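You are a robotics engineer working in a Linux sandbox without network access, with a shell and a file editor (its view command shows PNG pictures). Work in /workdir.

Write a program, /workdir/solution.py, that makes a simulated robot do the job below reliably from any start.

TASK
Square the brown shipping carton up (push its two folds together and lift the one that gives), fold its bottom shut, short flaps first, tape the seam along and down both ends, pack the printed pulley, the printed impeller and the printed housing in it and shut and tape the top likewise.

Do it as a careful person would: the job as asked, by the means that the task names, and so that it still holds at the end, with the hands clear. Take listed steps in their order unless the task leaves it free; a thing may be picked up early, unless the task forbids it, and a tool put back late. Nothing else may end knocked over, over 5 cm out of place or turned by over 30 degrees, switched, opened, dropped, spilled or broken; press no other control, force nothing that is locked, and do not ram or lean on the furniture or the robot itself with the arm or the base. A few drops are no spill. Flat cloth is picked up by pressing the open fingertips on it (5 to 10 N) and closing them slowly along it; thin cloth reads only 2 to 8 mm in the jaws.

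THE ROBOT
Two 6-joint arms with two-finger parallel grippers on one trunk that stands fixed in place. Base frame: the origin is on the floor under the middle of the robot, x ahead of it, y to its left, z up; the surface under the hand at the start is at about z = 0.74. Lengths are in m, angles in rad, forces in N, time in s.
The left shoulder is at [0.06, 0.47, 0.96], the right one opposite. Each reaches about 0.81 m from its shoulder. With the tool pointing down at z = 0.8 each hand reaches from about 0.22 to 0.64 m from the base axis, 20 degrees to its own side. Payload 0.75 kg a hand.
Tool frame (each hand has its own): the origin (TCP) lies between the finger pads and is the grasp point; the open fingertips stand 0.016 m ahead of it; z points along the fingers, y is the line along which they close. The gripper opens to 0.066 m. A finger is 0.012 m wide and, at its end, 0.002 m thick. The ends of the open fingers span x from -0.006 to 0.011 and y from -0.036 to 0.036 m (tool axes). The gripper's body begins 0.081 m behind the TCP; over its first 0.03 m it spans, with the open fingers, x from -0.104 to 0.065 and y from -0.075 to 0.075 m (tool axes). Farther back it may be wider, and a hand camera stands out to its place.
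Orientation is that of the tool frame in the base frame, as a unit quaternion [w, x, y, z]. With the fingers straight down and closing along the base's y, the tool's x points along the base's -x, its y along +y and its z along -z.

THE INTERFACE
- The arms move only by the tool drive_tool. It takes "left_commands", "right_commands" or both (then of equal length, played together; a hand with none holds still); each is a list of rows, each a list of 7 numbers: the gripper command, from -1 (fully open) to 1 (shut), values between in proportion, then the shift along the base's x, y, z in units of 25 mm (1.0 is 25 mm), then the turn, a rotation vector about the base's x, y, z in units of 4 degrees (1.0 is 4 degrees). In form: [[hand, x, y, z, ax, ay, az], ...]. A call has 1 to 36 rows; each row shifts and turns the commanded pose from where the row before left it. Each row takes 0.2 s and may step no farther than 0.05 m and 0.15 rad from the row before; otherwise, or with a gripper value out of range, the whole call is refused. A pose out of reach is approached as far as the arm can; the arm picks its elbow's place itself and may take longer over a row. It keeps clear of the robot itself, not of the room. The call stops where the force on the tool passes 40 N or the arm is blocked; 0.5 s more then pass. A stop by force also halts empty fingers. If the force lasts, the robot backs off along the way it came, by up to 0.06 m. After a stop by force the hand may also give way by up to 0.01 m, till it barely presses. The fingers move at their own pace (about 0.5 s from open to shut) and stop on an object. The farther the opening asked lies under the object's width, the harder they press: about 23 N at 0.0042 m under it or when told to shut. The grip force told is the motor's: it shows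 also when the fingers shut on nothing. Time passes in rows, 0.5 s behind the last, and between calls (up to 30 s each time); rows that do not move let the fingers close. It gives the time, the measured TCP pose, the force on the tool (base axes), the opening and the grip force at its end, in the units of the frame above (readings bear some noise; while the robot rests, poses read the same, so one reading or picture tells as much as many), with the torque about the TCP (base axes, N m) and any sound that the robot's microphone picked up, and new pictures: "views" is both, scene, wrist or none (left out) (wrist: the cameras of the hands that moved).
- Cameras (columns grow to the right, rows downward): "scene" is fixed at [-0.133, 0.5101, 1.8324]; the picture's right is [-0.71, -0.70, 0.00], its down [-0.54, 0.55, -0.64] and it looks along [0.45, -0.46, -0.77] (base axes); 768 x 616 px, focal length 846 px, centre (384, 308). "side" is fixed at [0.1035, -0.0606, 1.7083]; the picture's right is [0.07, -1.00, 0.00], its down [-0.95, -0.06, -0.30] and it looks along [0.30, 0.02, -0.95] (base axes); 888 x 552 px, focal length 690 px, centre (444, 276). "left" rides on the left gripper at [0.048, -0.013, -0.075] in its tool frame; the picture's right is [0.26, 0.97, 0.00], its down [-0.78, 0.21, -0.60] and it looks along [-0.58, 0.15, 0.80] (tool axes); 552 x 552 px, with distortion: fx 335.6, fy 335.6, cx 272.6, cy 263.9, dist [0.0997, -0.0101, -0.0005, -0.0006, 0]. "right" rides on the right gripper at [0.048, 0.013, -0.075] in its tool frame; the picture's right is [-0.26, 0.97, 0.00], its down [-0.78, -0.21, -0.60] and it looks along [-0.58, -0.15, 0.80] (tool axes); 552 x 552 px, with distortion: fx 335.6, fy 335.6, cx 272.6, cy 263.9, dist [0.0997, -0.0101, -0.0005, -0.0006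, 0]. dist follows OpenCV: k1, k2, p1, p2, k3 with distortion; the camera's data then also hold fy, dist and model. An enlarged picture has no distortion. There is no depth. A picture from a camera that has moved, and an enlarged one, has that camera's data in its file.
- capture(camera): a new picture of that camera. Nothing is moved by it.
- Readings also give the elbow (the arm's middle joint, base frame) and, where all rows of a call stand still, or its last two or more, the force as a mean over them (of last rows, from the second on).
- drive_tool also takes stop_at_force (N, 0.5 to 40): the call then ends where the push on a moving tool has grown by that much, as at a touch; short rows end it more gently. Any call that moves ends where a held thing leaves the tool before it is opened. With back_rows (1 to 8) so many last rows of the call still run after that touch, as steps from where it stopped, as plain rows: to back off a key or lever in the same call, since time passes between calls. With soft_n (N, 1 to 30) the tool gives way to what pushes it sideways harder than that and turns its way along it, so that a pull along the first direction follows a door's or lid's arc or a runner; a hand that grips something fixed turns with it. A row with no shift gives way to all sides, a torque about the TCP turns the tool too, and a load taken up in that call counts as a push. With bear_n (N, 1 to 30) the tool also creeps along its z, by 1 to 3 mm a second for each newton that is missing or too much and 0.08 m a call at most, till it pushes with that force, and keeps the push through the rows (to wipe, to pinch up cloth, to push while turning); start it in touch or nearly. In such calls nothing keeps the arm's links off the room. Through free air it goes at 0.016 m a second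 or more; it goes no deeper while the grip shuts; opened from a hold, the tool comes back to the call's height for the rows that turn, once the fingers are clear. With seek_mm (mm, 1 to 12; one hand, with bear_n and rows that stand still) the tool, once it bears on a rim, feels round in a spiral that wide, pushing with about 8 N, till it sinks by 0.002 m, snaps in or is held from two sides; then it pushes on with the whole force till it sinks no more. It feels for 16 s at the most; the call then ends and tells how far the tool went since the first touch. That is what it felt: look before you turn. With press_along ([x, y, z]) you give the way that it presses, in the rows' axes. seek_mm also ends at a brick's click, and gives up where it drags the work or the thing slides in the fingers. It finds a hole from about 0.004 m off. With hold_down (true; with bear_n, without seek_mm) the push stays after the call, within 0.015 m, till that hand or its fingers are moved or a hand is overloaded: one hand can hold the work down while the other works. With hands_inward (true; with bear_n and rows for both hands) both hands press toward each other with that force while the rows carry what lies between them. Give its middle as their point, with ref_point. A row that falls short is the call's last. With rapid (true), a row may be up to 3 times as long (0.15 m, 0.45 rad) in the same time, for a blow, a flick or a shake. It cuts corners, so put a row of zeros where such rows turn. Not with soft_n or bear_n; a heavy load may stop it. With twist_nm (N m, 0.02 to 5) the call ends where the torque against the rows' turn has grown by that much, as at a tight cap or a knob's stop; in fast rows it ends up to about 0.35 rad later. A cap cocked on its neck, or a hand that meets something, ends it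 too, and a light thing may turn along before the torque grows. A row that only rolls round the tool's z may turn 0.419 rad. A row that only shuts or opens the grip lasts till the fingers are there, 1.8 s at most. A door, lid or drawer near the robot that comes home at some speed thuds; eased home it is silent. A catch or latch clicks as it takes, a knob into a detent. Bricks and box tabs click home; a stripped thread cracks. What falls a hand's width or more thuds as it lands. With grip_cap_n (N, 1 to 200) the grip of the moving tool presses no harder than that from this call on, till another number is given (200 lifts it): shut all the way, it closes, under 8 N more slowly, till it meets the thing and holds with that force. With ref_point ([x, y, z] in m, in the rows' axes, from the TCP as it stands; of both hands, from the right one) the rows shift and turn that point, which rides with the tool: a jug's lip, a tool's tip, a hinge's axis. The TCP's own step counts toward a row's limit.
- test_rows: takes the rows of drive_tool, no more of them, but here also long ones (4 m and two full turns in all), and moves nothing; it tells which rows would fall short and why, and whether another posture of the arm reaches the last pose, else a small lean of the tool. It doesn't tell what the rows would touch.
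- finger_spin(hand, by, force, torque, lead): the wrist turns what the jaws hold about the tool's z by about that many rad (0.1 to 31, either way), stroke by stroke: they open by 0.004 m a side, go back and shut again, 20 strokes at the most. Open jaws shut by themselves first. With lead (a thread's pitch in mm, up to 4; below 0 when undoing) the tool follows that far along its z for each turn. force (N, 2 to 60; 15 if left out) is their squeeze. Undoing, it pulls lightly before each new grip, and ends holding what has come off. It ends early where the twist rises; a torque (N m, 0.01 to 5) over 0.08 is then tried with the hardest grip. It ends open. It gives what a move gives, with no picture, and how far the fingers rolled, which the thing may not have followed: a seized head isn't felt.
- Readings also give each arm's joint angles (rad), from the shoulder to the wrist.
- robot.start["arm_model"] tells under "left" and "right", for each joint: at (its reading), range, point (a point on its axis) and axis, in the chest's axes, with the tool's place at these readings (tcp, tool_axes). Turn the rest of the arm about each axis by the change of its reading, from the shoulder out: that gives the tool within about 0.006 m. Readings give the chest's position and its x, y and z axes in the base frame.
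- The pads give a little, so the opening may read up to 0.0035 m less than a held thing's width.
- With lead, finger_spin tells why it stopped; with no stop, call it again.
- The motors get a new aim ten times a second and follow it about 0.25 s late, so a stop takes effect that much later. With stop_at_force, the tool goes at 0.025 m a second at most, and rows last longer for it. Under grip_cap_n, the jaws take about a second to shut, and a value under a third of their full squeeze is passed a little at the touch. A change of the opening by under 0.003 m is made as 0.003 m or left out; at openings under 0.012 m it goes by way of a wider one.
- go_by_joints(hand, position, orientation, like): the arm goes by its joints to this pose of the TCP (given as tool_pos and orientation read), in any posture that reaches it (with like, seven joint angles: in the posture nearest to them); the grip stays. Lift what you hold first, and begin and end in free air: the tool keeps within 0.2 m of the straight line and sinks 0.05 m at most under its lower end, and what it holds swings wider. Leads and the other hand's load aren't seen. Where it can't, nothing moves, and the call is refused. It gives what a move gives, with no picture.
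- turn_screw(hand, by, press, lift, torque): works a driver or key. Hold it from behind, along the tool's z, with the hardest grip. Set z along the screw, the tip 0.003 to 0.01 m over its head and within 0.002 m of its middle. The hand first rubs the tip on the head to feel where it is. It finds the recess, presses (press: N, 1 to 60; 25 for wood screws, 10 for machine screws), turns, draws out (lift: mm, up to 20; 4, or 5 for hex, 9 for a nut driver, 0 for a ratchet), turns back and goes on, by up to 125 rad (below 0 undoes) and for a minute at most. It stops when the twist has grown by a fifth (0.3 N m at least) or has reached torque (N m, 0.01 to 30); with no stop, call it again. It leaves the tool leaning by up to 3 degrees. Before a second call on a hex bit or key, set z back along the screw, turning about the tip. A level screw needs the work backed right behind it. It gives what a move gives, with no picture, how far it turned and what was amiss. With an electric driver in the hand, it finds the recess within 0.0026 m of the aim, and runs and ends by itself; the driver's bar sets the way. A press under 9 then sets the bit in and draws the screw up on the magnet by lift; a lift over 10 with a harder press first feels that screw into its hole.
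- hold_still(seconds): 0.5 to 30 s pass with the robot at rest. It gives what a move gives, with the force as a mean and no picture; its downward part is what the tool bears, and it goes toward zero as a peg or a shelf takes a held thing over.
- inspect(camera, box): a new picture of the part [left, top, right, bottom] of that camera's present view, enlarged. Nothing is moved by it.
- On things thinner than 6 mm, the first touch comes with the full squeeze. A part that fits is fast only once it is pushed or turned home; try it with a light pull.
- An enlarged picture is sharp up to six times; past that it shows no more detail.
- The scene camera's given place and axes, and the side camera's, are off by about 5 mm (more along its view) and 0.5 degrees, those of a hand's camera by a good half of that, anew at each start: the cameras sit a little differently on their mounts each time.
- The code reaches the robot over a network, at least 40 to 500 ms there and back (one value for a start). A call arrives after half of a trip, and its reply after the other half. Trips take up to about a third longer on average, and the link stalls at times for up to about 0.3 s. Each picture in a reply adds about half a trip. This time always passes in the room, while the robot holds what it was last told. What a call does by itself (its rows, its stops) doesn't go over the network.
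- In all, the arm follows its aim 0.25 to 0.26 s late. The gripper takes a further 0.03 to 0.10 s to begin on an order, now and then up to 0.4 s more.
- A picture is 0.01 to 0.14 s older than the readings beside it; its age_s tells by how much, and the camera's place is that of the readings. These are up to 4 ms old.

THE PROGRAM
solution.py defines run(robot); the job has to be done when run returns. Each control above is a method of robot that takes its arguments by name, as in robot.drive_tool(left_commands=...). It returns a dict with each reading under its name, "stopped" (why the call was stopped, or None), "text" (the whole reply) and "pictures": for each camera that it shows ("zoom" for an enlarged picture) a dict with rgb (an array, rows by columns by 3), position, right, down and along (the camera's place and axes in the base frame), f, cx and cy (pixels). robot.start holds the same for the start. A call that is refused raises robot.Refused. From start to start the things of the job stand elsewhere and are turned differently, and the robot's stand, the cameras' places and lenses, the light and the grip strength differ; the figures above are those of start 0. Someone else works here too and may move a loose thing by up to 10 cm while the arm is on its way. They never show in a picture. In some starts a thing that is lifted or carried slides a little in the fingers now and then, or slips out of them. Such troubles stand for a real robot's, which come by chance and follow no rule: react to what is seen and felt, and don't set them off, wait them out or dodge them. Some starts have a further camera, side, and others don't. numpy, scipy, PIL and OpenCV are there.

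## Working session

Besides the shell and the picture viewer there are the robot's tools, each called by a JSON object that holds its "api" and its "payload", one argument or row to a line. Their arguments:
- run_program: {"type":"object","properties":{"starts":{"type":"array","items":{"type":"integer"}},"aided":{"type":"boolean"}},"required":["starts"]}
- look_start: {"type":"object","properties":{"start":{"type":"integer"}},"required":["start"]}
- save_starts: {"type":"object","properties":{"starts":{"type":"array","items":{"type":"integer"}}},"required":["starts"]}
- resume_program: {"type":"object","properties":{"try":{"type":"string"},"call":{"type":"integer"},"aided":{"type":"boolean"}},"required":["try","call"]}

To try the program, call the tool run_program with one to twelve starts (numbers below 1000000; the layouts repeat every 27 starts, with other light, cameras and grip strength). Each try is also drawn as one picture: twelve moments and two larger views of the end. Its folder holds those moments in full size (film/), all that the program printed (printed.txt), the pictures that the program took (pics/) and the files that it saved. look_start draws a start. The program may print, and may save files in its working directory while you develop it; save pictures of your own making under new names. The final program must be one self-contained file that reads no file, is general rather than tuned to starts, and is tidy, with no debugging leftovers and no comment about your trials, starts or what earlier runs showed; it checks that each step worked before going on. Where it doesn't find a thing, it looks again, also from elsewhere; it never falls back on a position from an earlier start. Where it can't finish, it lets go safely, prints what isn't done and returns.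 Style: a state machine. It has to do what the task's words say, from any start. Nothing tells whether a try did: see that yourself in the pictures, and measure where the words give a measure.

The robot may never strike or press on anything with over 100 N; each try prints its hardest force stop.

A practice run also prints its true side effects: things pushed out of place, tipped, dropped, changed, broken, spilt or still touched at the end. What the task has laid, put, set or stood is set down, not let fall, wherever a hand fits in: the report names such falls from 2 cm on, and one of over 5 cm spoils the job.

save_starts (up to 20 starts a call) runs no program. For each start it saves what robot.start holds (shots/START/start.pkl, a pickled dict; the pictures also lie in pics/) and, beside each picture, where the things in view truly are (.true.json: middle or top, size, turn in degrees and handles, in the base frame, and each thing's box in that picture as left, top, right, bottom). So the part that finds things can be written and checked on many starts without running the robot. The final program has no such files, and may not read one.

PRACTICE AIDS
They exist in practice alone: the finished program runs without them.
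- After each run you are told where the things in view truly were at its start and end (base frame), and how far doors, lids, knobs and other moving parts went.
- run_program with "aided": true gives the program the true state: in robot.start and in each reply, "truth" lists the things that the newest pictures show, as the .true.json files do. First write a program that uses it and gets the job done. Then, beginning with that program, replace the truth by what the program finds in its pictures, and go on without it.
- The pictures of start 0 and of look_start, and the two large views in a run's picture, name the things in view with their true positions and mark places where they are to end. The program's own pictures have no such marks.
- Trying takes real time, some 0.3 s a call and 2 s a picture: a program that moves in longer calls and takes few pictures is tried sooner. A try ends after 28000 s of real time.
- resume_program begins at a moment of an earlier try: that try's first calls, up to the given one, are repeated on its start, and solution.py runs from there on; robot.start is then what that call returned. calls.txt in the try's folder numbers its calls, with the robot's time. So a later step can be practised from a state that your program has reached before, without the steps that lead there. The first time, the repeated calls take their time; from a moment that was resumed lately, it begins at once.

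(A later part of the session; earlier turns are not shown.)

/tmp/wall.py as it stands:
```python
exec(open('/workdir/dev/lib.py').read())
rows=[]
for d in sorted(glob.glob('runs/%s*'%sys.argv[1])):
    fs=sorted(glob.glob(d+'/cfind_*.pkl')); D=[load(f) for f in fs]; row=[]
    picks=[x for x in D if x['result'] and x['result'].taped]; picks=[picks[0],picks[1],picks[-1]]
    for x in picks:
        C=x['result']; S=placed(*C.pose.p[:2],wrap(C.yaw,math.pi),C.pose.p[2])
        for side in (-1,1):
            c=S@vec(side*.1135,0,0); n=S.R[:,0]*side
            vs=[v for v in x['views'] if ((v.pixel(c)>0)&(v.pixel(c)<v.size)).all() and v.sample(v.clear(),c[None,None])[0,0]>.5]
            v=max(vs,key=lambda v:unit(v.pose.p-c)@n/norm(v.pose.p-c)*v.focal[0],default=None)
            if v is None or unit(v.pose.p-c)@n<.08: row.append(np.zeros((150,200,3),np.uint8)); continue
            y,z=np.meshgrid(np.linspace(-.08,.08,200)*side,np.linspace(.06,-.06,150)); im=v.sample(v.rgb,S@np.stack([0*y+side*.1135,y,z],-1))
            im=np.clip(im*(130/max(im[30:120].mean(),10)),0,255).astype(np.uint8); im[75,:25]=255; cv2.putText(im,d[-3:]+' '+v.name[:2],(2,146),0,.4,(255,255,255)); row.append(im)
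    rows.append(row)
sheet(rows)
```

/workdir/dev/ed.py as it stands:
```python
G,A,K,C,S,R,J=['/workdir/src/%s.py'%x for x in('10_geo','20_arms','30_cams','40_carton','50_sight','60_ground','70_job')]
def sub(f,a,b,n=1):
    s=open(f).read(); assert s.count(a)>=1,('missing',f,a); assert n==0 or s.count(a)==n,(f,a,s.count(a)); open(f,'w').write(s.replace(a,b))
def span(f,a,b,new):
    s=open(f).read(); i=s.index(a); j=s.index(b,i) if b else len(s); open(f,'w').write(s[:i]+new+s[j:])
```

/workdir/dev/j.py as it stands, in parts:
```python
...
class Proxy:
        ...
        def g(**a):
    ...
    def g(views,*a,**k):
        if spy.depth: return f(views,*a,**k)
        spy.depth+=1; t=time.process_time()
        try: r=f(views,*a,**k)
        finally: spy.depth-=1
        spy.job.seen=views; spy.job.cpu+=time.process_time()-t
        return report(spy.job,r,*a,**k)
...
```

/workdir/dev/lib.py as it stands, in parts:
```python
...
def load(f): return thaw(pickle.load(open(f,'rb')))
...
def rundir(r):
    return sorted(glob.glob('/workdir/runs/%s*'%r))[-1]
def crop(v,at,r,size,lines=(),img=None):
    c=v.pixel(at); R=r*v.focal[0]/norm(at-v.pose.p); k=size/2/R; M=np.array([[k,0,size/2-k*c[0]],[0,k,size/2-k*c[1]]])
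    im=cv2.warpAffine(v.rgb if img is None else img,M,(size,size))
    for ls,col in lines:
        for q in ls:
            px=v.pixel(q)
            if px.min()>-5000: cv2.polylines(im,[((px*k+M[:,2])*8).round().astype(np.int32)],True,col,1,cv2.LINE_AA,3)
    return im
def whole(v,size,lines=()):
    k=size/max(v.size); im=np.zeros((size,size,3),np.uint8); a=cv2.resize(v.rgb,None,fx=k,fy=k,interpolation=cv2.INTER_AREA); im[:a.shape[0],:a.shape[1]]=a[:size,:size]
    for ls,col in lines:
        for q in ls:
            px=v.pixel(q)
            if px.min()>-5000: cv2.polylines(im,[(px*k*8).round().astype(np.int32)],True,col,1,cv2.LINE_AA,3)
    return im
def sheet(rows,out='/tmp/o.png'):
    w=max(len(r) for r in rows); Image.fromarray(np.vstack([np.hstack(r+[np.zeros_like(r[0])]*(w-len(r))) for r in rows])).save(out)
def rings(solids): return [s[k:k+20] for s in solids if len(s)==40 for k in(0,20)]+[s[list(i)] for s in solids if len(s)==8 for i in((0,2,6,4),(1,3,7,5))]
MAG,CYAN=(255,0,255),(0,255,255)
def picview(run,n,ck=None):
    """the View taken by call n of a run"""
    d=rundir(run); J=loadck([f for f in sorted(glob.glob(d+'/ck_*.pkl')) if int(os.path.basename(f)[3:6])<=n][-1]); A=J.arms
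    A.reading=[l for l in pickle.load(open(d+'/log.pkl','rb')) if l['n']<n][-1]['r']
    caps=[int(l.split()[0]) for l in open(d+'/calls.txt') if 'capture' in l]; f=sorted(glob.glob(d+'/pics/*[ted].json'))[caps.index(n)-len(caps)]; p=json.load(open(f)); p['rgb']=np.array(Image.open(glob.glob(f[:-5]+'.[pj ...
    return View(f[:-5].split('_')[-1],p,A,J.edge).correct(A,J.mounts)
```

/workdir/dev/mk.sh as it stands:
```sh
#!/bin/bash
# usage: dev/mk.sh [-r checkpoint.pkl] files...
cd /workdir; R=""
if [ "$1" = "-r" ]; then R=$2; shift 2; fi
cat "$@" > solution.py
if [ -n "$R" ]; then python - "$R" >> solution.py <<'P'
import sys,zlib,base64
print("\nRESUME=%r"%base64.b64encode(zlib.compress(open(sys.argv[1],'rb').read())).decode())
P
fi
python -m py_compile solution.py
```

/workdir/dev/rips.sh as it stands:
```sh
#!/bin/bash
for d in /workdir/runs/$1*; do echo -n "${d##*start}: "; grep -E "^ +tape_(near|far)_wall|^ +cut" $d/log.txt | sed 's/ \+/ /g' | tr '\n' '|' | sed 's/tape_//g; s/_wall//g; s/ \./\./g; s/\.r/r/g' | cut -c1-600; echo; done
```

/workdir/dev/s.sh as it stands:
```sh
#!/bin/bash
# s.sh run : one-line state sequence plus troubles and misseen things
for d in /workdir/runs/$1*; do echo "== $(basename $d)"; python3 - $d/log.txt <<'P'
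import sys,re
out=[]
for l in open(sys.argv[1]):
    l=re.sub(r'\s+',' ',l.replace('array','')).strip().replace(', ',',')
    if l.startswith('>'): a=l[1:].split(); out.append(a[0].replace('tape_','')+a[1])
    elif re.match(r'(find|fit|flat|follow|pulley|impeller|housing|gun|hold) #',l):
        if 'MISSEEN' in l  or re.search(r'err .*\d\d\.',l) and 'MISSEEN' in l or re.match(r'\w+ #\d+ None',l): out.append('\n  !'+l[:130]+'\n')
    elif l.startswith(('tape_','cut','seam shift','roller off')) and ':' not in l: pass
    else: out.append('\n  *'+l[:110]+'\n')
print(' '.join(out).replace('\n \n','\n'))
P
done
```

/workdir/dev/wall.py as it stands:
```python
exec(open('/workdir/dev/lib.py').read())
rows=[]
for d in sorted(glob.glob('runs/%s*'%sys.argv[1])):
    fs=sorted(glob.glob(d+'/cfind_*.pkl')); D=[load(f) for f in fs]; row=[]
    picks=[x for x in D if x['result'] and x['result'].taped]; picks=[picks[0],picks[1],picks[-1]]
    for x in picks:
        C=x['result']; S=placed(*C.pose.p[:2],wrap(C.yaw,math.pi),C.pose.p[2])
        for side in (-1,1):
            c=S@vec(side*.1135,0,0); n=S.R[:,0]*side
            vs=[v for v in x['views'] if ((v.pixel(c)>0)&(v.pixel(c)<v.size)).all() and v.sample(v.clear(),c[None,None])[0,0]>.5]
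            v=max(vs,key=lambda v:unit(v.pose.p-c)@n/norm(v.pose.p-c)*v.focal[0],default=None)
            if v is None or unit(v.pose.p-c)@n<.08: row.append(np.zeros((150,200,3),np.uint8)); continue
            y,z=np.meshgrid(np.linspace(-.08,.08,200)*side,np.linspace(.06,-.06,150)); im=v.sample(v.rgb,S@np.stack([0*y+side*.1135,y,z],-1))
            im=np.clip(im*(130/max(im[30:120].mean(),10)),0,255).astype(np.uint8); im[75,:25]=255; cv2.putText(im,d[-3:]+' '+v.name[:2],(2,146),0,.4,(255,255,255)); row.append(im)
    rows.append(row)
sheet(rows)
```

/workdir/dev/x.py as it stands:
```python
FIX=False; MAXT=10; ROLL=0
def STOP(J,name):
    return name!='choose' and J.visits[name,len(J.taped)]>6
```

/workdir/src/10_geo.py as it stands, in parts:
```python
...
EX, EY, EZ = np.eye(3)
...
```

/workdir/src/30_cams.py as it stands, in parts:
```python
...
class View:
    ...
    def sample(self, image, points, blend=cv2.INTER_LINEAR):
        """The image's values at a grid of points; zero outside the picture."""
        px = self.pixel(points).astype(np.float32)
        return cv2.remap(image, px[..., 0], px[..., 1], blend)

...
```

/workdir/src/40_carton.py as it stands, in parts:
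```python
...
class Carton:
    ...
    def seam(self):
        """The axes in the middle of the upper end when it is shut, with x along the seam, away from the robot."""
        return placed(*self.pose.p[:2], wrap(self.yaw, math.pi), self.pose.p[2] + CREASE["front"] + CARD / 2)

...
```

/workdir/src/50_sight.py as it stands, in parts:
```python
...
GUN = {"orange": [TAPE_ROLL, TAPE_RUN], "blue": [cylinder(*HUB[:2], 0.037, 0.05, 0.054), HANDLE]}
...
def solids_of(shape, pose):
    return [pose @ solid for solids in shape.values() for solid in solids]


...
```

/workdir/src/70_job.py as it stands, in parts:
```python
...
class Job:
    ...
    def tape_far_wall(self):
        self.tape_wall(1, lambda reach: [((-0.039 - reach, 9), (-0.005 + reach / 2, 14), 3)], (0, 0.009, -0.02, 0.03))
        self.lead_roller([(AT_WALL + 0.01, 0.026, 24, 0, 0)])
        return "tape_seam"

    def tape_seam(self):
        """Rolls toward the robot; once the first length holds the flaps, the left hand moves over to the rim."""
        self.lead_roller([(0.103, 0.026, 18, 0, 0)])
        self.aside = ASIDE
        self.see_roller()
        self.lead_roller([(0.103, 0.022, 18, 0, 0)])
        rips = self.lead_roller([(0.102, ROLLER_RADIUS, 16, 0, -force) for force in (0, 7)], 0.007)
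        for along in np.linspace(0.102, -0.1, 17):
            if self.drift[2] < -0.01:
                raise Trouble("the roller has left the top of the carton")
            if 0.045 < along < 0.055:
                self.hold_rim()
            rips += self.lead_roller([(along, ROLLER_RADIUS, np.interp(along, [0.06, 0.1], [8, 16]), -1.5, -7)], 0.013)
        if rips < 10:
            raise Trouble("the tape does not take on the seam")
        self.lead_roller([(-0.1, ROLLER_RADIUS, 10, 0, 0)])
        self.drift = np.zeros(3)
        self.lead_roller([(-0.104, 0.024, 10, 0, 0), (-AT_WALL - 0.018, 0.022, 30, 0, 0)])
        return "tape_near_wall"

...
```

```bash
cd /workdir && export OMP_NUM_THREADS=1 && grep "gun #" runs/076_start308/log.txt; grep -h "roller offset" runs/07[1456]*/log.txt | awk '{print $3}' | sort -n | tr '\n' ' '; python - <<'E'
exec(open('dev/lib.py').read())
r=[]
for f in ('gun_226','gun_340'):
    d=load('runs/076_start308/%s.pkl'%f); g=d['result']; v=d['views'][0]
    r.append(crop(v,g.p+EZ*.03,.18,450,lines=[(rings(solids_of(GUN,g)),MAG)]))
r2=[whole(picview('076_start308',n),450) for n in (243,357)]
sheet([r,r2])
E
```

```text
    gun #31 (array([ 508., -485.]), 0.0) | true None
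>take_gun #222 t=319
    gun #226 (array([ 507., -486.]), 0.0) | true None
>return_gun #295 t=414
    gun #305 (array([ 530., -475.]), 8.1) | true None
>take_gun #336 t=495
    gun #340 (array([ 531., -476.]), 8.1) | true None
>return_gun #418 t=610
    gun #428 (array([ 511., -478.]), 8.1) | true None
>take_gun #623 t=942
    gun #627 (array([ 512., -479.]), 7.0) | true None
>return_gun #703 t=1059
    gun #713 (array([ 509., -478.]), 7.0) | true None
-23.5 -14.5 -10.5 -9.5 -8.5 -8.0 -7.0 -6.5 -6.0 -5.5 -5.5 -5.5 -5.0 -5.0 -4.5 -4.0 -4.0 -3.5 -3.5 -3.5 -3.5 -3.5 -3.0 -3.0 -2.5 -2.5 -2.5 -2.5 -2.5 -2.5 -2.0 -2.0 -2.0 -1.5 -1.5 -1.5 -1.5 -1.5 -1.5 -1.5 -1.0 -1.0 -1.0 -1.0 -1.0 -1.0 -1.0 -0.5 -0.5 -0.5 -0.5 -0.5 -0.5 -0.5 -0.5 -0.5 -0.5 -0.5 0.0 0.0 0.0 0.0 0.0 0.0 0.0 0.0 0.5 0.5 0.5 0.5 0.5 0.5 0.5 0.5 0.5 1.0 1.0 1.5 1.5 2.5 3.5 4.5 5.5 6.5 7.5 8.5 10.5 11.5 20.0 
```

View /tmp/o.png

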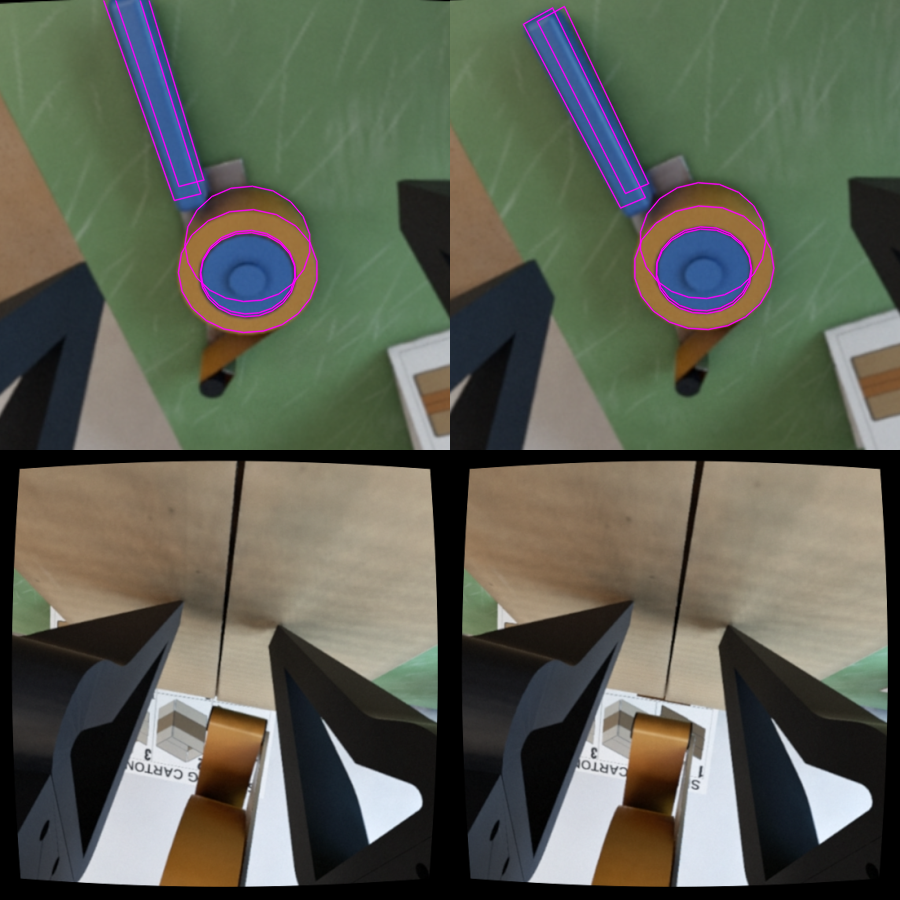

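```bash
cd /workdir && export OMP_NUM_THREADS=1 && python dev/wall.py 076
```

```text
(no output)
```

View /tmp/o.png

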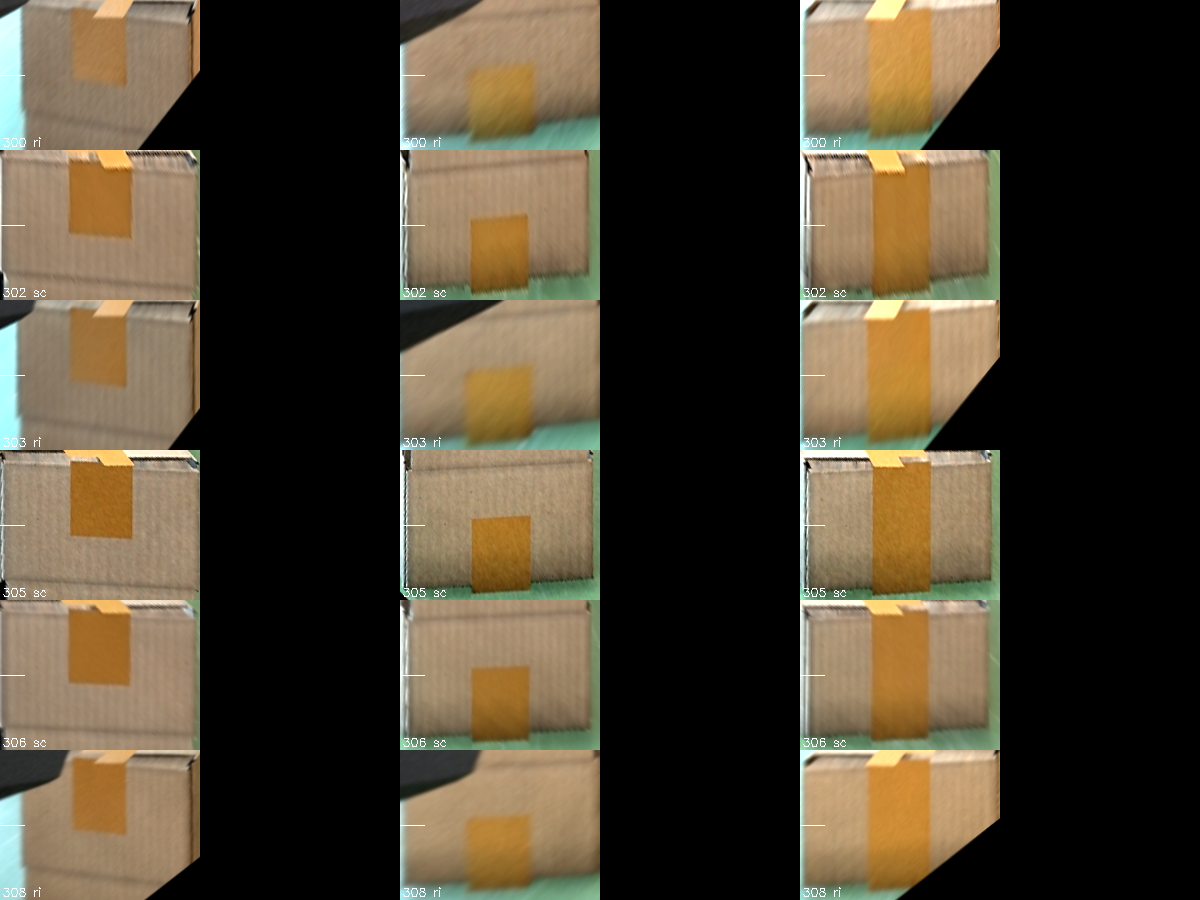

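```bash
cd /workdir && export OMP_NUM_THREADS=1 && for d in runs/07[456]*; do echo -n "${d##*start}: "; grep -E "^ +tape_seam" $d/log.txt | sed 's/ \+/ /g; s/tape_seam//; s/ \./\./g; s/\.r/r/g' | tr -d '\n ' | awk '{n=gsub(/r/,"r"); print $0, n}'; echo; done | grep -v '^$'; cat > dev/seam.py <<'E'
exec(open('/workdir/dev/lib.py').read())
rows=[]
for d in sorted(glob.glob('/workdir/runs/%s*'%sys.argv[1])):
    r=[]
    for f in sorted(glob.glob(d+'/cfind_*.pkl')):
        D=load(f); C=D['result']
        if C and C.rest in C.taped:
            v=D['views'][3 if len(D['views'])>3 else 2]; x,y=np.meshgrid(np.linspace(-.125,.125,400),np.linspace(.04,-.04,128)); im=v.sample(v.rgb,C.seam()@np.stack([x,y,0*x],-1))
            im=np.clip(im*(130/im.mean()),0,255).astype(np.uint8); cv2.putText(im,d[-3:],(2,12),0,.4,(255,255,255)); r.append(im)
    if r: rows.append([r[0],r[-1]])
sheet(rows)
E
python dev/seam.py 076
```

```text
242: .r.r.rr.rr.rrr.rr.r.r.rr.rr.rr.rrr.r 23
243: r.r.rr.rr.rrr.rr.rr..rr.rr.rr.rr.rrr 24
245: r.r.rrr.rr.rr.rr.rr.r.rr.rr.rr.rr.rr 24
250: r.rr.rr.rr.rr.rr.rr.rr.r.rr.rrr.rr.r 24
259: r.rr.r.rrr.rr.rrr.r.r.r.rrr.rr.rr.rr 24
263: r.r.rr.rr.rrr.rr.rr..rr.rrr.rr.rr.rr 24
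271: rr..rr.rrr.rr.rr.rr.r.r.rrr.rr.rr.rr 24
274: 
277: r.rr.rr.rr.rr.rrr.r.r.r.rr.rrr.rr.rr 24
280: r.r.r.rr.rrr.rr.rrr.rr.r.rrr.rr.rr.r 24
283: 
292: r.r.rr.rr.rrr.rr.rr.r.r.rr.rr.rrr.rr 24
300: rr.r.rr.rr.rrr.rr.r.r.r.rr.rrr.rr.rr 24
302: r.rr.rr.rr.rr.rr.rr.r.r.rr.rrr.rr.rr 24
303: rr.r.rr.rr.rr.rrr.r.rr.r.rr.rrr.rr.r 24
305: r.rr.r.rr.rrr.rr.rr.r...rr.rr.rr.rrr 23
306: rr..rrr..r.rr.rr.rr.r.r.rrr.rrr.r.rr 23
308: r.rr.r.rrr.rr.rr.rr..rr.rr.rr.rrr.rr 24
```

View /tmp/o.png

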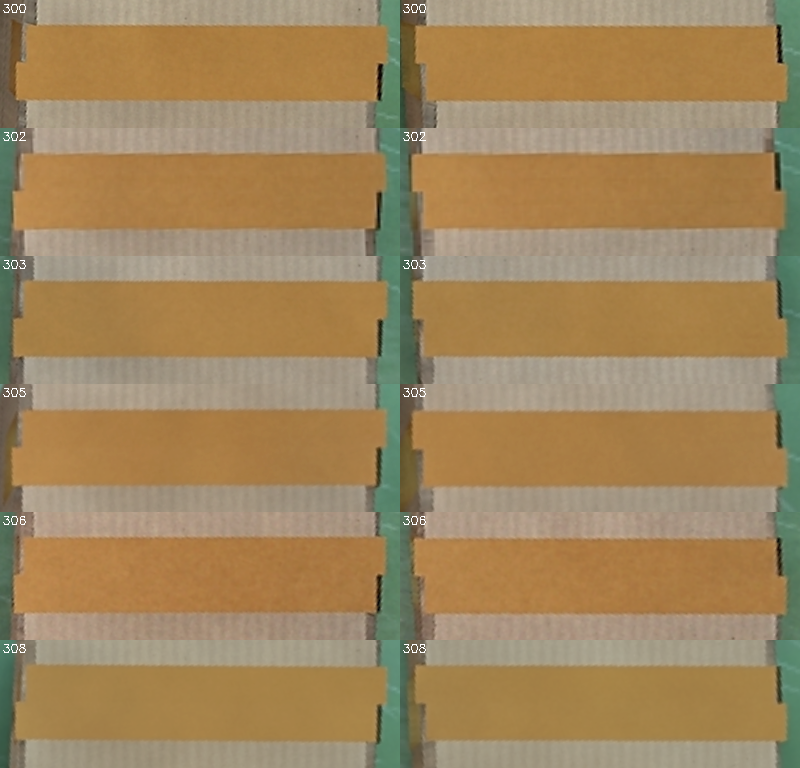

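```bash
cd /workdir && python - <<'E'
exec(open('dev/ed.py').read())
sub(J,"        if rips < 10:","        if rips < 11:")
E
dev/mk.sh src/*.py dev/j.py dev/x.py
```

```text
(no output)
```

{"api": "run_program", "payload": {
  "starts": [309,311,312,314,315,316]
}}

```text
start 309: the program ran to its end; ended at 1147 s after 605 calls; force stops 0; side effects: none; picture: runs/077_start309/film.png
truly, at the start (base frame, m): brown shipping carton middle [0.404, -0.17, 0.742], turned -85.0 degrees; printed pulley middle [0.438, 0.03, 0.755], turned -165.0 degrees; brown shipping carton inside top [0.36, -0.173, 0.818], turned -85.0 degrees; printed impeller middle [0.442, 0.187, 0.754], turned 86.0 degrees; printed housing middle [0.595, 0.062, 0.757], turned 142.0 degrees; brown shipping carton back bottom flap middle [0.328, -0.326, 0.751], turned to 0.0 degrees (shut 90.0, open 0.0); brown shipping carton front bottom flap middle [0.316, -0.177, 0.742], turned to 0.0 degrees (shut 90.0, open 0.0); brown shipping carton left bottom flap middle [0.316, -0.142, 0.748], turned to 0.0 degrees (shut 90.0, open 0.0); brown shipping carton back wall middle [0.417, -0.319, 0.751], turned to 178.0 degrees (shut 90.0, open 0.0); red scrap tray middle [0.54, 0.33, 0.754], turned -90.0 degrees; brown shipping carton left wall middle [0.401, -0.135, 0.748], turned to 2.0 degrees (shut 90.0, open 0.0); brown shipping carton right bottom flap middle [0.335, -0.361, 0.744], turned to -0.0 degrees (shut 90.0, open 0.0); brown shipping carton right wall middle [0.42, -0.354, 0.744], turned to 2.0 degrees (shut 90.0, open 0.0); brown shipping carton back top flap middle [0.505, -0.312, 0.751], turned to 0.0 degrees (shut 90.0, open 0.0); brown shipping carton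 front top flap middle [0.493, -0.162, 0.742], turned to 0.0 degrees (shut 90.0, open 0.0); brown shipping carton left top flap middle [0.486, -0.128, 0.748], turned to 0.0 degrees (shut 90.0, open 0.0)
truly, at the end (base frame, m): brown shipping carton middle [0.379, 0.031, 0.793], turned 0.0 degrees; thumb nut middle [0.474, 0.537, 0.834], turned -90.0 degrees; idler lever middle [0.472, 0.578, 0.811], turned -90.0 degrees; extruder cover middle [0.49, 0.58, 0.831], turned -90.0 degrees; blue tape gun middle [0.432, -0.516, 0.769], turned 10.0 degrees
truly, parts that move: brown shipping carton back bottom flap turns from 90 (shut) to 0 (open) degrees: 0 at the start, 0 to 90.4 on the way, 89.9 at the end; brown shipping carton front bottom flap turns from 90 (shut) to 0 (open) degrees: 0 at the start, -0.2 to 90.4 on the way, 89.9 at the end; brown shipping carton left bottom flap turns from 90 (shut) to 0 (open) degrees: 0 at the start, 0 to 170.2 on the way, 89.8 at the end; brown shipping carton back wall turns from 90 (shut) to 0 (open) degrees: 178 at the start, 45 to 178 on the way, 92.6 at the end; brown shipping carton left wall turns from 90 (shut) to 0 (open) degrees: 2 at the start, 2 to 135 on the way, 87.4 at the end; brown shipping carton right bottom flap turns from 90 (shut) to 0 (open) degrees: -0 at the start, -0 to 171.8 on the way, 89.7 at the end; brown shipping carton right wall turns from 90 (shut) to 0 (open) degrees: 2 at the start, 2 to 135 on the way, 87.4 at the end; brown shipping carton back top flap turns from 90 (shut) to 0 (open) degrees: 0 at the start, -90.7 to 90.3 on the way, 90.1 at the end
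END finish #605 t=1147 troubles 0

start 311: the program ran to its end; ended at 1055 s after 605 calls; force stops 0; side effects: none; picture: runs/077_start311/film.png
truly, at the start (base frame, m): brown shipping carton middle [0.485, -0.05, 0.742], turned -77.0 degrees; printed pulley middle [0.403, 0.195, 0.755], turned -81.0 degrees; brown shipping carton inside top [0.442, -0.06, 0.818], turned -77.0 degrees; printed impeller middle [0.326, 0.076, 0.754], turned -96.0 degrees; printed housing middle [0.551, 0.273, 0.757], turned -172.0 degrees; brown shipping carton front bottom flap middle [0.399, -0.071, 0.742], turned to 0.0 degrees (shut 90.0, open 0.0); brown shipping carton left bottom flap middle [0.395, -0.036, 0.748], turned to 0.0 degrees (shut 90.0, open 0.0); brown shipping carton back bottom flap middle [0.434, -0.216, 0.751], turned to 0.0 degrees (shut 90.0, open 0.0); brown shipping carton right bottom flap middle [0.446, -0.25, 0.744], turned to -0.0 degrees (shut 90.0, open 0.0); brown shipping carton left wall middle [0.477, -0.016, 0.748], turned to 2.0 degrees (shut 90.0, open 0.0); brown shipping carton back wall middle [0.52, -0.196, 0.751], turned to 178.0 degrees (shut 90.0, open 0.0); brown shipping carton right wall middle [0.528, -0.23, 0.744], turned to 2.0 degrees (shut 90.0, open 0.0); brown shipping carton left top flap middle [0.56, 0.004, 0.748], turned to 0.0 degrees (shut 90.0, open 0.0); brown shipping carton front top flap middle [0.572, -0.029, 0.742], turned to 0.0 degrees (shut 90.0, open 0.0); brown shipping carton back top flap middle [0.607, -0.175, 0.751], turned to 0.0 degrees (shut 90.0, open 0.0); brown shipping carton right top flap middle [0.611, -0.21, 0.744], turned to -0.0 degrees (shut 90.0, open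 0.0)
truly, at the end (base frame, m): brown shipping carton middle [0.382, 0.029, 0.793], turned 0.0 degrees; blue tape gun middle [0.486, -0.412, 0.769], turned -5.0 degrees; red scrap tray middle [0.54, 0.43, 0.754], turned -90.0 degrees
truly, parts that move: brown shipping carton front bottom flap turns from 90 (shut) to 0 (open) degrees: 0 at the start, 0 to 90.4 on the way, 89.9 at the end; brown shipping carton left bottom flap turns from 90 (shut) to 0 (open) degrees: 0 at the start, 0 to 170.4 on the way, 89.8 at the end; brown shipping carton back bottom flap turns from 90 (shut) to 0 (open) degrees: 0 at the start, 0 to 90.4 on the way, 89.8 at the end; brown shipping carton right bottom flap turns from 90 (shut) to 0 (open) degrees: -0 at the start, -0 to 171.1 on the way, 89.7 at the end; brown shipping carton left wall turns from 90 (shut) to 0 (open) degrees: 2 at the start, 2 to 135 on the way, 87.4 at the end; brown shipping carton back wall turns from 90 (shut) to 0 (open) degrees: 178 at the start, 45 to 178 on the way, 92.6 at the end; brown shipping carton right wall turns from 90 (shut) to 0 (open) degrees: 2 at the start, 2 to 90.2 on the way, 87.4 at the end; brown shipping carton left top flap turns from 90 (shut) to 0 (open) degrees: 0 at the start, -2.3 to 168.2 on the way, 90 at the end
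END finish #605 t=1055 troubles 0

start 312: the program ran to its end; ended at 917 s after 603 calls; force stops 0; side effects: none; picture: runs/077_start312/film.png
truly, at the start (base frame, m): brown shipping carton middle [0.37, -0.095, 0.742], turned -90.0 degrees; printed pulley middle [0.282, 0.121, 0.755], turned -2.0 degrees; brown shipping carton inside top [0.325, -0.095, 0.818], turned -90.0 degrees; printed impeller middle [0.585, 0.117, 0.754], turned 124.0 degrees; printed housing middle [0.429, 0.256, 0.757], turned -140.0 degrees; brown shipping carton left wall middle [0.37, -0.06, 0.748], turned to 2.0 degrees (shut 90.0, open 0.0); brown shipping carton left bottom flap middle [0.285, -0.06, 0.748], turned to 0.0 degrees (shut 90.0, open 0.0); brown shipping carton front bottom flap middle [0.281, -0.095, 0.742], turned to 0.0 degrees (shut 90.0, open 0.0); brown shipping carton back wall middle [0.37, -0.245, 0.751], turned to 178.0 degrees (shut 90.0, open 0.0); brown shipping carton back bottom flap middle [0.281, -0.245, 0.751], turned to 0.0 degrees (shut 90.0, open 0.0); brown shipping carton left top flap middle [0.455, -0.06, 0.748], turned to 0.0 degrees (shut 90.0, open 0.0); brown shipping carton front top flap middle [0.459, -0.095, 0.742], turned to 0.0 degrees (shut 90.0, open 0.0); brown shipping carton right wall middle [0.37, -0.28, 0.744], turned to 2.0 degrees (shut 90.0, open 0.0); brown shipping carton right bottom flap middle [0.285, -0.28, 0.744], turned to -0.0 degrees (shut 90.0, open 0.0); brown shipping carton back top flap middle [0.459, -0.245, 0.751], turned to 0.0 degrees (shut 90.0, open 0.0); brown shipping carton right top flap middle [0.455, -0.28, 0.744], turned to -0.0 degrees (shut 90.0, open 0.0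)
truly, at the end (base frame, m): brown shipping carton middle [0.392, -0.125, 0.793], turned -178.0 degrees; extruder cover middle [0.44, 0.63, 0.831], turned -90.0 degrees; blue tape gun middle [0.43, -0.487, 0.769], turned 7.0 degrees; red scrap tray middle [0.49, 0.38, 0.754], turned -90.0 degrees
truly, parts that move: brown shipping carton left wall turns from 90 (shut) to 0 (open) degrees: 2 at the start, 2 to 135 on the way, 87.4 at the end; brown shipping carton left bottom flap turns from 90 (shut) to 0 (open) degrees: 0 at the start, 0 to 171.6 on the way, 89.7 at the end; brown shipping carton front bottom flap turns from 90 (shut) to 0 (open) degrees: 0 at the start, 0 to 90.4 on the way, 90 at the end; brown shipping carton back wall turns from 90 (shut) to 0 (open) degrees: 178 at the start, 45 to 178 on the way, 92.6 at the end; brown shipping carton back bottom flap turns from 90 (shut) to 0 (open) degrees: 0 at the start, 0 to 90.3 on the way, 89.9 at the end; brown shipping carton left top flap turns from 90 (shut) to 0 (open) degrees: 0 at the start, -0.1 to 171.9 on the way, 90.3 at the end; brown shipping carton front top flap turns from 90 (shut) to 0 (open) degrees: 0 at the start, -92.9 to 90.3 on the way, 90.2 at the end; brown shipping carton right wall turns from 90 (shut) to 0 (open) degrees: 2 at the start, 2 to 135 on the way, 87.4 at the end
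END finish #603 t=917 troubles 0

start 314: the program ran to its end; ended at 1140 s after 746 calls; force stops 0; side effects: none; picture: runs/077_start314/film.png
truly, at the start (base frame, m): printed pulley middle [0.459, 0.127, 0.755], turned 14.0 degrees; brown shipping carton inside top [0.454, -0.108, 0.818], turned -100.0 degrees; printed impeller middle [0.481, 0.287, 0.754], turned -114.0 degrees; printed housing middle [0.59, 0.142, 0.757], turned -130.0 degrees; brown shipping carton back bottom flap middle [0.385, -0.248, 0.751], turned to 0.0 degrees (shut 90.0, open 0.0); brown shipping carton back wall middle [0.472, -0.263, 0.751], turned to 178.0 degrees (shut 90.0, open 0.0); brown shipping carton right bottom flap middle [0.383, -0.283, 0.744], turned to -0.0 degrees (shut 90.0, open 0.0); brown shipping carton right wall middle [0.467, -0.298, 0.744], turned to 2.0 degrees (shut 90.0, open 0.0); brown shipping carton front bottom flap middle [0.41, -0.1, 0.742], turned to 0.0 degrees (shut 90.0, open 0.0); brown shipping carton back top flap middle [0.56, -0.278, 0.751], turned to 0.0 degrees (shut 90.0, open 0.0); brown shipping carton left bottom flap middle [0.42, -0.066, 0.748], turned to 0.0 degrees (shut 90.0, open 0.0); brown shipping carton left wall middle [0.503, -0.08, 0.748], turned to 2.0 degrees (shut 90.0, open 0.0); brown shipping carton front top flap middle [0.585, -0.13, 0.742], turned to 0.0 degrees (shut 90.0, open 0.0); brown shipping carton left top flap middle [0.587, -0.095, 0.748], turned to 0.0 degrees (shut 90.0, open 0.0); blue tape gun middle [0.492, -0.454, 0.769], turned 5.0 degrees; leaflet middle [0.831, -0.221, 0.873], turned -80.0 degrees
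truly, at the end (base frame, m): brown shipping carton middle [0.392, -0.118, 0.792], turned -178.0 degrees; thumb nut middle [0.524, 0.587, 0.834], turned -90.0 degrees; extruder cover middle [0.54, 0.63, 0.831], turned -90.0 degrees; blue tape gun middle [0.502, -0.452, 0.769], turned 7.0 degrees; worn drive gear middle [0.54, 0.63, 0.808], turned 90.0 degrees
truly, parts that move: brown shipping carton back bottom flap turns from 90 (shut) to 0 (open) degrees: 0 at the start, 0 to 90.3 on the way, 89.9 at the end; brown shipping carton back wall turns from 90 (shut) to 0 (open) degrees: 178 at the start, 45 to 178 on the way, 92.1 at the end; brown shipping carton right bottom flap turns from 90 (shut) to 0 (open) degrees: -0 at the start, -0 to 171.7 on the way, 89.7 at the end; brown shipping carton right wall turns from 90 (shut) to 0 (open) degrees: 2 at the start, 2 to 135 on the way, 87.9 at the end; brown shipping carton front bottom flap turns from 90 (shut) to 0 (open) degrees: 0 at the start, -0.8 to 90.4 on the way, 89.9 at the end; brown shipping carton back top flap turns from 90 (shut) to 0 (open) degrees: 0 at the start, -93.1 to 90.4 on the way, 90.3 at the end; brown shipping carton left bottom flap turns from 90 (shut) to 0 (open) degrees: 0 at the start, 0 to 170.2 on the way, 89.7 at the end; brown shipping carton left wall turns from 90 (shut) to 0 (open) degrees: 2 at the start, 2 to 135 on the way, 87.9 at the end
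END finish #746 t=1140 troubles 2

start 315: the program ran to its end; ended at 947 s after 607 calls; force stops 0; side effects: none; picture: runs/077_start315/film.png
truly, at the start (base frame, m): brown shipping carton middle [0.364, -0.175, 0.742], turned -64.0 degrees; printed pulley middle [0.401, 0.027, 0.755], turned 175.0 degrees; brown shipping carton inside top [0.324, -0.195, 0.818], turned -64.0 degrees; printed impeller middle [0.289, 0.107, 0.754], turned 67.0 degrees; printed housing middle [0.531, -0.016, 0.757], turned -76.0 degrees; brown shipping carton back wall middle [0.43, -0.309, 0.751], turned to 178.0 degrees (shut 90.0, open 0.0); brown shipping carton back top flap middle [0.51, -0.27, 0.751], turned to 0.0 degrees (shut 90.0, open 0.0); brown shipping carton back bottom flap middle [0.35, -0.349, 0.751], turned to 0.0 degrees (shut 90.0, open 0.0); blue tape gun middle [0.405, -0.504, 0.769], turned 15.0 degrees; brown shipping carton front top flap middle [0.444, -0.136, 0.742], turned to 0.0 degrees (shut 90.0, open 0.0); brown shipping carton left top flap middle [0.425, -0.106, 0.748], turned to 0.0 degrees (shut 90.0, open 0.0); brown shipping carton left wall middle [0.348, -0.143, 0.748], turned to 2.0 degrees (shut 90.0, open 0.0); brown shipping carton front bottom flap middle [0.284, -0.214, 0.742], turned to 0.0 degrees (shut 90.0, open 0.0); leaflet middle [0.71, -0.204, 0.873], turned -93.0 degrees; brown shipping carton left bottom flap middle [0.272, -0.181, 0.748], turned to 0.0 degrees (shut 90.0, open 0.0); red scrap tray middle [0.44, 0.33, 0.754], turned -90.0 degrees
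truly, at the end (base frame, m): brown shipping carton middle [0.385, 0.033, 0.793], turned 0.0 degrees; thumb nut middle [0.374, 0.537, 0.834], turned -90.0 degrees; extruder cover middle [0.39, 0.58, 0.831], turned -90.0 degrees; blue tape gun middle [0.413, -0.505, 0.769], turned 14.0 degrees; red scrap tray middle [0.44, 0.33, 0.754], turned -90.0 degrees
truly, parts that move: brown shipping carton back wall turns from 90 (shut) to 0 (open) degrees: 178 at the start, 45 to 178 on the way, 92.6 at the end; brown shipping carton back top flap turns from 90 (shut) to 0 (open) degrees: 0 at the start, -93.5 to 90.3 on the way, 90.1 at the end; brown shipping carton back bottom flap turns from 90 (shut) to 0 (open) degrees: 0 at the start, -1.2 to 90.4 on the way, 89.9 at the end; brown shipping carton front top flap turns from 90 (shut) to 0 (open) degrees: 0 at the start, -90.1 to 90.3 on the way, 90.2 at the end; brown shipping carton left top flap turns from 90 (shut) to 0 (open) degrees: 0 at the start, -0.8 to 169.3 on the way, 89.9 at the end; brown shipping carton left wall turns from 90 (shut) to 0 (open) degrees: 2 at the start, 2 to 135 on the way, 87.4 at the end; brown shipping carton front bottom flap turns from 90 (shut) to 0 (open) degrees: 0 at the start, -1 to 90.4 on the way, 90 at the end; brown shipping carton left bottom flap turns from 90 (shut) to 0 (open) degrees: 0 at the start, 0 to 170.6 on the way, 89.8 at the end
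END finish #607 t=947 troubles 0

start 316: the program ran to its end; ended at 954 s after 596 calls; force stops 0; side effects: none; picture: runs/077_start316/film.png
truly, at the start (base frame, m): brown shipping carton middle [0.436, -0.058, 0.742], turned -84.0 degrees; printed pulley middle [0.313, 0.223, 0.755], turned -48.0 degrees; brown shipping carton inside top [0.392, -0.062, 0.818], turned -84.0 degrees; printed impeller middle [0.616, 0.188, 0.754], turned 60.0 degrees; printed housing middle [0.387, 0.127, 0.757], turned -154.0 degrees; brown shipping carton front bottom flap middle [0.348, -0.067, 0.742], turned to 0.0 degrees (shut 90.0, open 0.0); brown shipping carton left bottom flap middle [0.348, -0.032, 0.748], turned to 0.0 degrees (shut 90.0, open 0.0); brown shipping carton back bottom flap middle [0.364, -0.216, 0.751], turned to 0.0 degrees (shut 90.0, open 0.0); brown shipping carton left wall middle [0.432, -0.023, 0.748], turned to 2.0 degrees (shut 90.0, open 0.0); brown shipping carton back wall middle [0.452, -0.207, 0.751], turned to 178.0 degrees (shut 90.0, open 0.0); brown shipping carton left top flap middle [0.517, -0.013, 0.748], turned to 0.0 degrees (shut 90.0, open 0.0); brown shipping carton front top flap middle [0.524, -0.048, 0.742], turned to 0.0 degrees (shut 90.0, open 0.0); brown shipping carton back top flap middle [0.541, -0.197, 0.751], turned to 0.0 degrees (shut 90.0, open 0.0); blue tape gun middle [0.425, -0.382, 0.769], turned 4.0 degrees; red scrap tray middle [0.54, 0.43, 0.754], turned -90.0 degrees; leaflet middle [0.742, -0.187, 0.873], turned -92.0 degrees
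truly, at the end (base frame, m): brown shipping carton middle [0.383, 0.031, 0.793], turned 1.0 degrees; blue tape gun middle [0.431, -0.384, 0.769], turned 3.0 degrees; red scrap tray middle [0.54, 0.43, 0.754], turned -90.0 degrees
truly, parts that move: brown shipping carton front bottom flap turns from 90 (shut) to 0 (open) degrees: 0 at the start, 0 to 90.3 on the way, 90 at the end; brown shipping carton left bottom flap turns from 90 (shut) to 0 (open) degrees: 0 at the start, 0 to 171 on the way, 89.8 at the end; brown shipping carton back bottom flap turns from 90 (shut) to 0 (open) degrees: 0 at the start, 0 to 90.3 on the way, 89.8 at the end; brown shipping carton left wall turns from 90 (shut) to 0 (open) degrees: 2 at the start, 2 to 135 on the way, 87.4 at the end; brown shipping carton back wall turns from 90 (shut) to 0 (open) degrees: 178 at the start, 45 to 178 on the way, 92.6 at the end; brown shipping carton left top flap turns from 90 (shut) to 0 (open) degrees: 0 at the start, 0 to 171 on the way, 90 at the end; brown shipping carton front top flap turns from 90 (shut) to 0 (open) degrees: 0 at the start, -90.1 to 90.3 on the way, 90.3 at the end; brown shipping carton back top flap turns from 90 (shut) to 0 (open) degrees: 0 at the start, -90.2 to 90.3 on the way, 90.1 at the end
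END finish #596 t=954 troubles 0
```

```bash
cd /workdir; dev/s.sh 077_start314 | cut -c1-420 | grep -v "packed and taped"; dev/rips.sh 077; grep -E "roller offset|seam shift|tape_seam |gun #" runs/077_start314/log.txt | sed 's/ \+/ /g' | cut -c1-90
```

```text
== 077_start314
calibrate#0 survey#11 clear#36 lay#99 lay#113 square_up#129 roll#161 fold_short#182 turn#199 fold_long#213 take_gun#234 far_wall#256 seam#265 
  *tape_seam: the tape does not take on the seam
 return_gun#300 hold_shut#315 take_gun#321 far_wall#342 seam#351 near_wall#379 cut#392 return_gun#402 roll#417 spread#438 pack#455 pack#483 pack#510 turn#539 fold_short#553 turn#571 fold_long#585 
  *fold_long: a flap does not follow the fingers
 turn#610 fold_long#624 take_gun#646 far_wall#665 seam#674 near_wall#702 cut#715 return_gun#730 finish#745 
  *END #746 t=1140 cpu=107 mem=502

309:  farr.r.r.| nearrr..| nearr..r.| cut...S| farrr..r.| nearrr..| nearr..r.| cut...S|

311:  far.rr..r| nearr..r| nearr.r..| cut...S| farr.r.r.| nearr.r.| nearr..r.| cut...S|

312:  farrr..r.| nearr...| nearr..r.| cut...S| farrr..r.| nearr..r| nearr.r..| cut...S|

314:  farrr..r.| far.| farrr..r.| nearr.r.| nearr..r.| cut...S| farrr..r.| nearr.r.| nearr.r.rS| cut.rS|

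315:  farrr..r.| nearrr..| nearr..r.| cut..S| farrr..r.| nearr...| nearr..r.| cut.r.S|

316:  farrr.r..| nearr...| nearrr..r| cutr.S| farrr.r..| nearr...| nearrr..r| cutr..S|

 gun #31 (array([ 496., -456.]), 4.6) | true None
>take_gun #234 t=346
 gun #238 (array([ 496., -457.]), 4.6) | true None
 seam shift 0.5 yaw 0.0
 roller offset -8.0
>tape_seam #265 t=396
 seam shift 0.5 yaw -0.3
 roller offset -2.5
 tape_seam .r . .r .r . .r . .r .r . . . . . . . .S
>return_gun #300 t=438
 gun #310 (array([ 499., -455.]), 6.9) | true None
>take_gun #321 t=479
 gun #325 (array([ 499., -455.]), 8.0) | true None
 seam shift -2.5 yaw 1.5
 roller offset 2.5
>tape_seam #351 t=524
 seam shift 0.0 yaw -0.5
 roller offset 0.5
 tape_seam .r . .r .r . .r .r . .r .r . .r .r . .r .r . .r
>return_gun #402 t=593
 gun #412 (array([ 504., -455.]), 6.9) | true None
>take_gun #646 t=982
 gun #650 (array([ 503., -456.]), 6.9) | true None
 seam shift 2.0 yaw -0.8
 roller offset -2.0
>tape_seam #674 t=1030
 seam shift 0.0 yaw -0.2
 roller offset -2.0
 tape_seam .r . .r . .r .r . .r .r . .r .r .r . .r .r . .r
>return_gun #730 t=1108
 gun #740 (array([ 506., -454.]), 6.9) | true None
```

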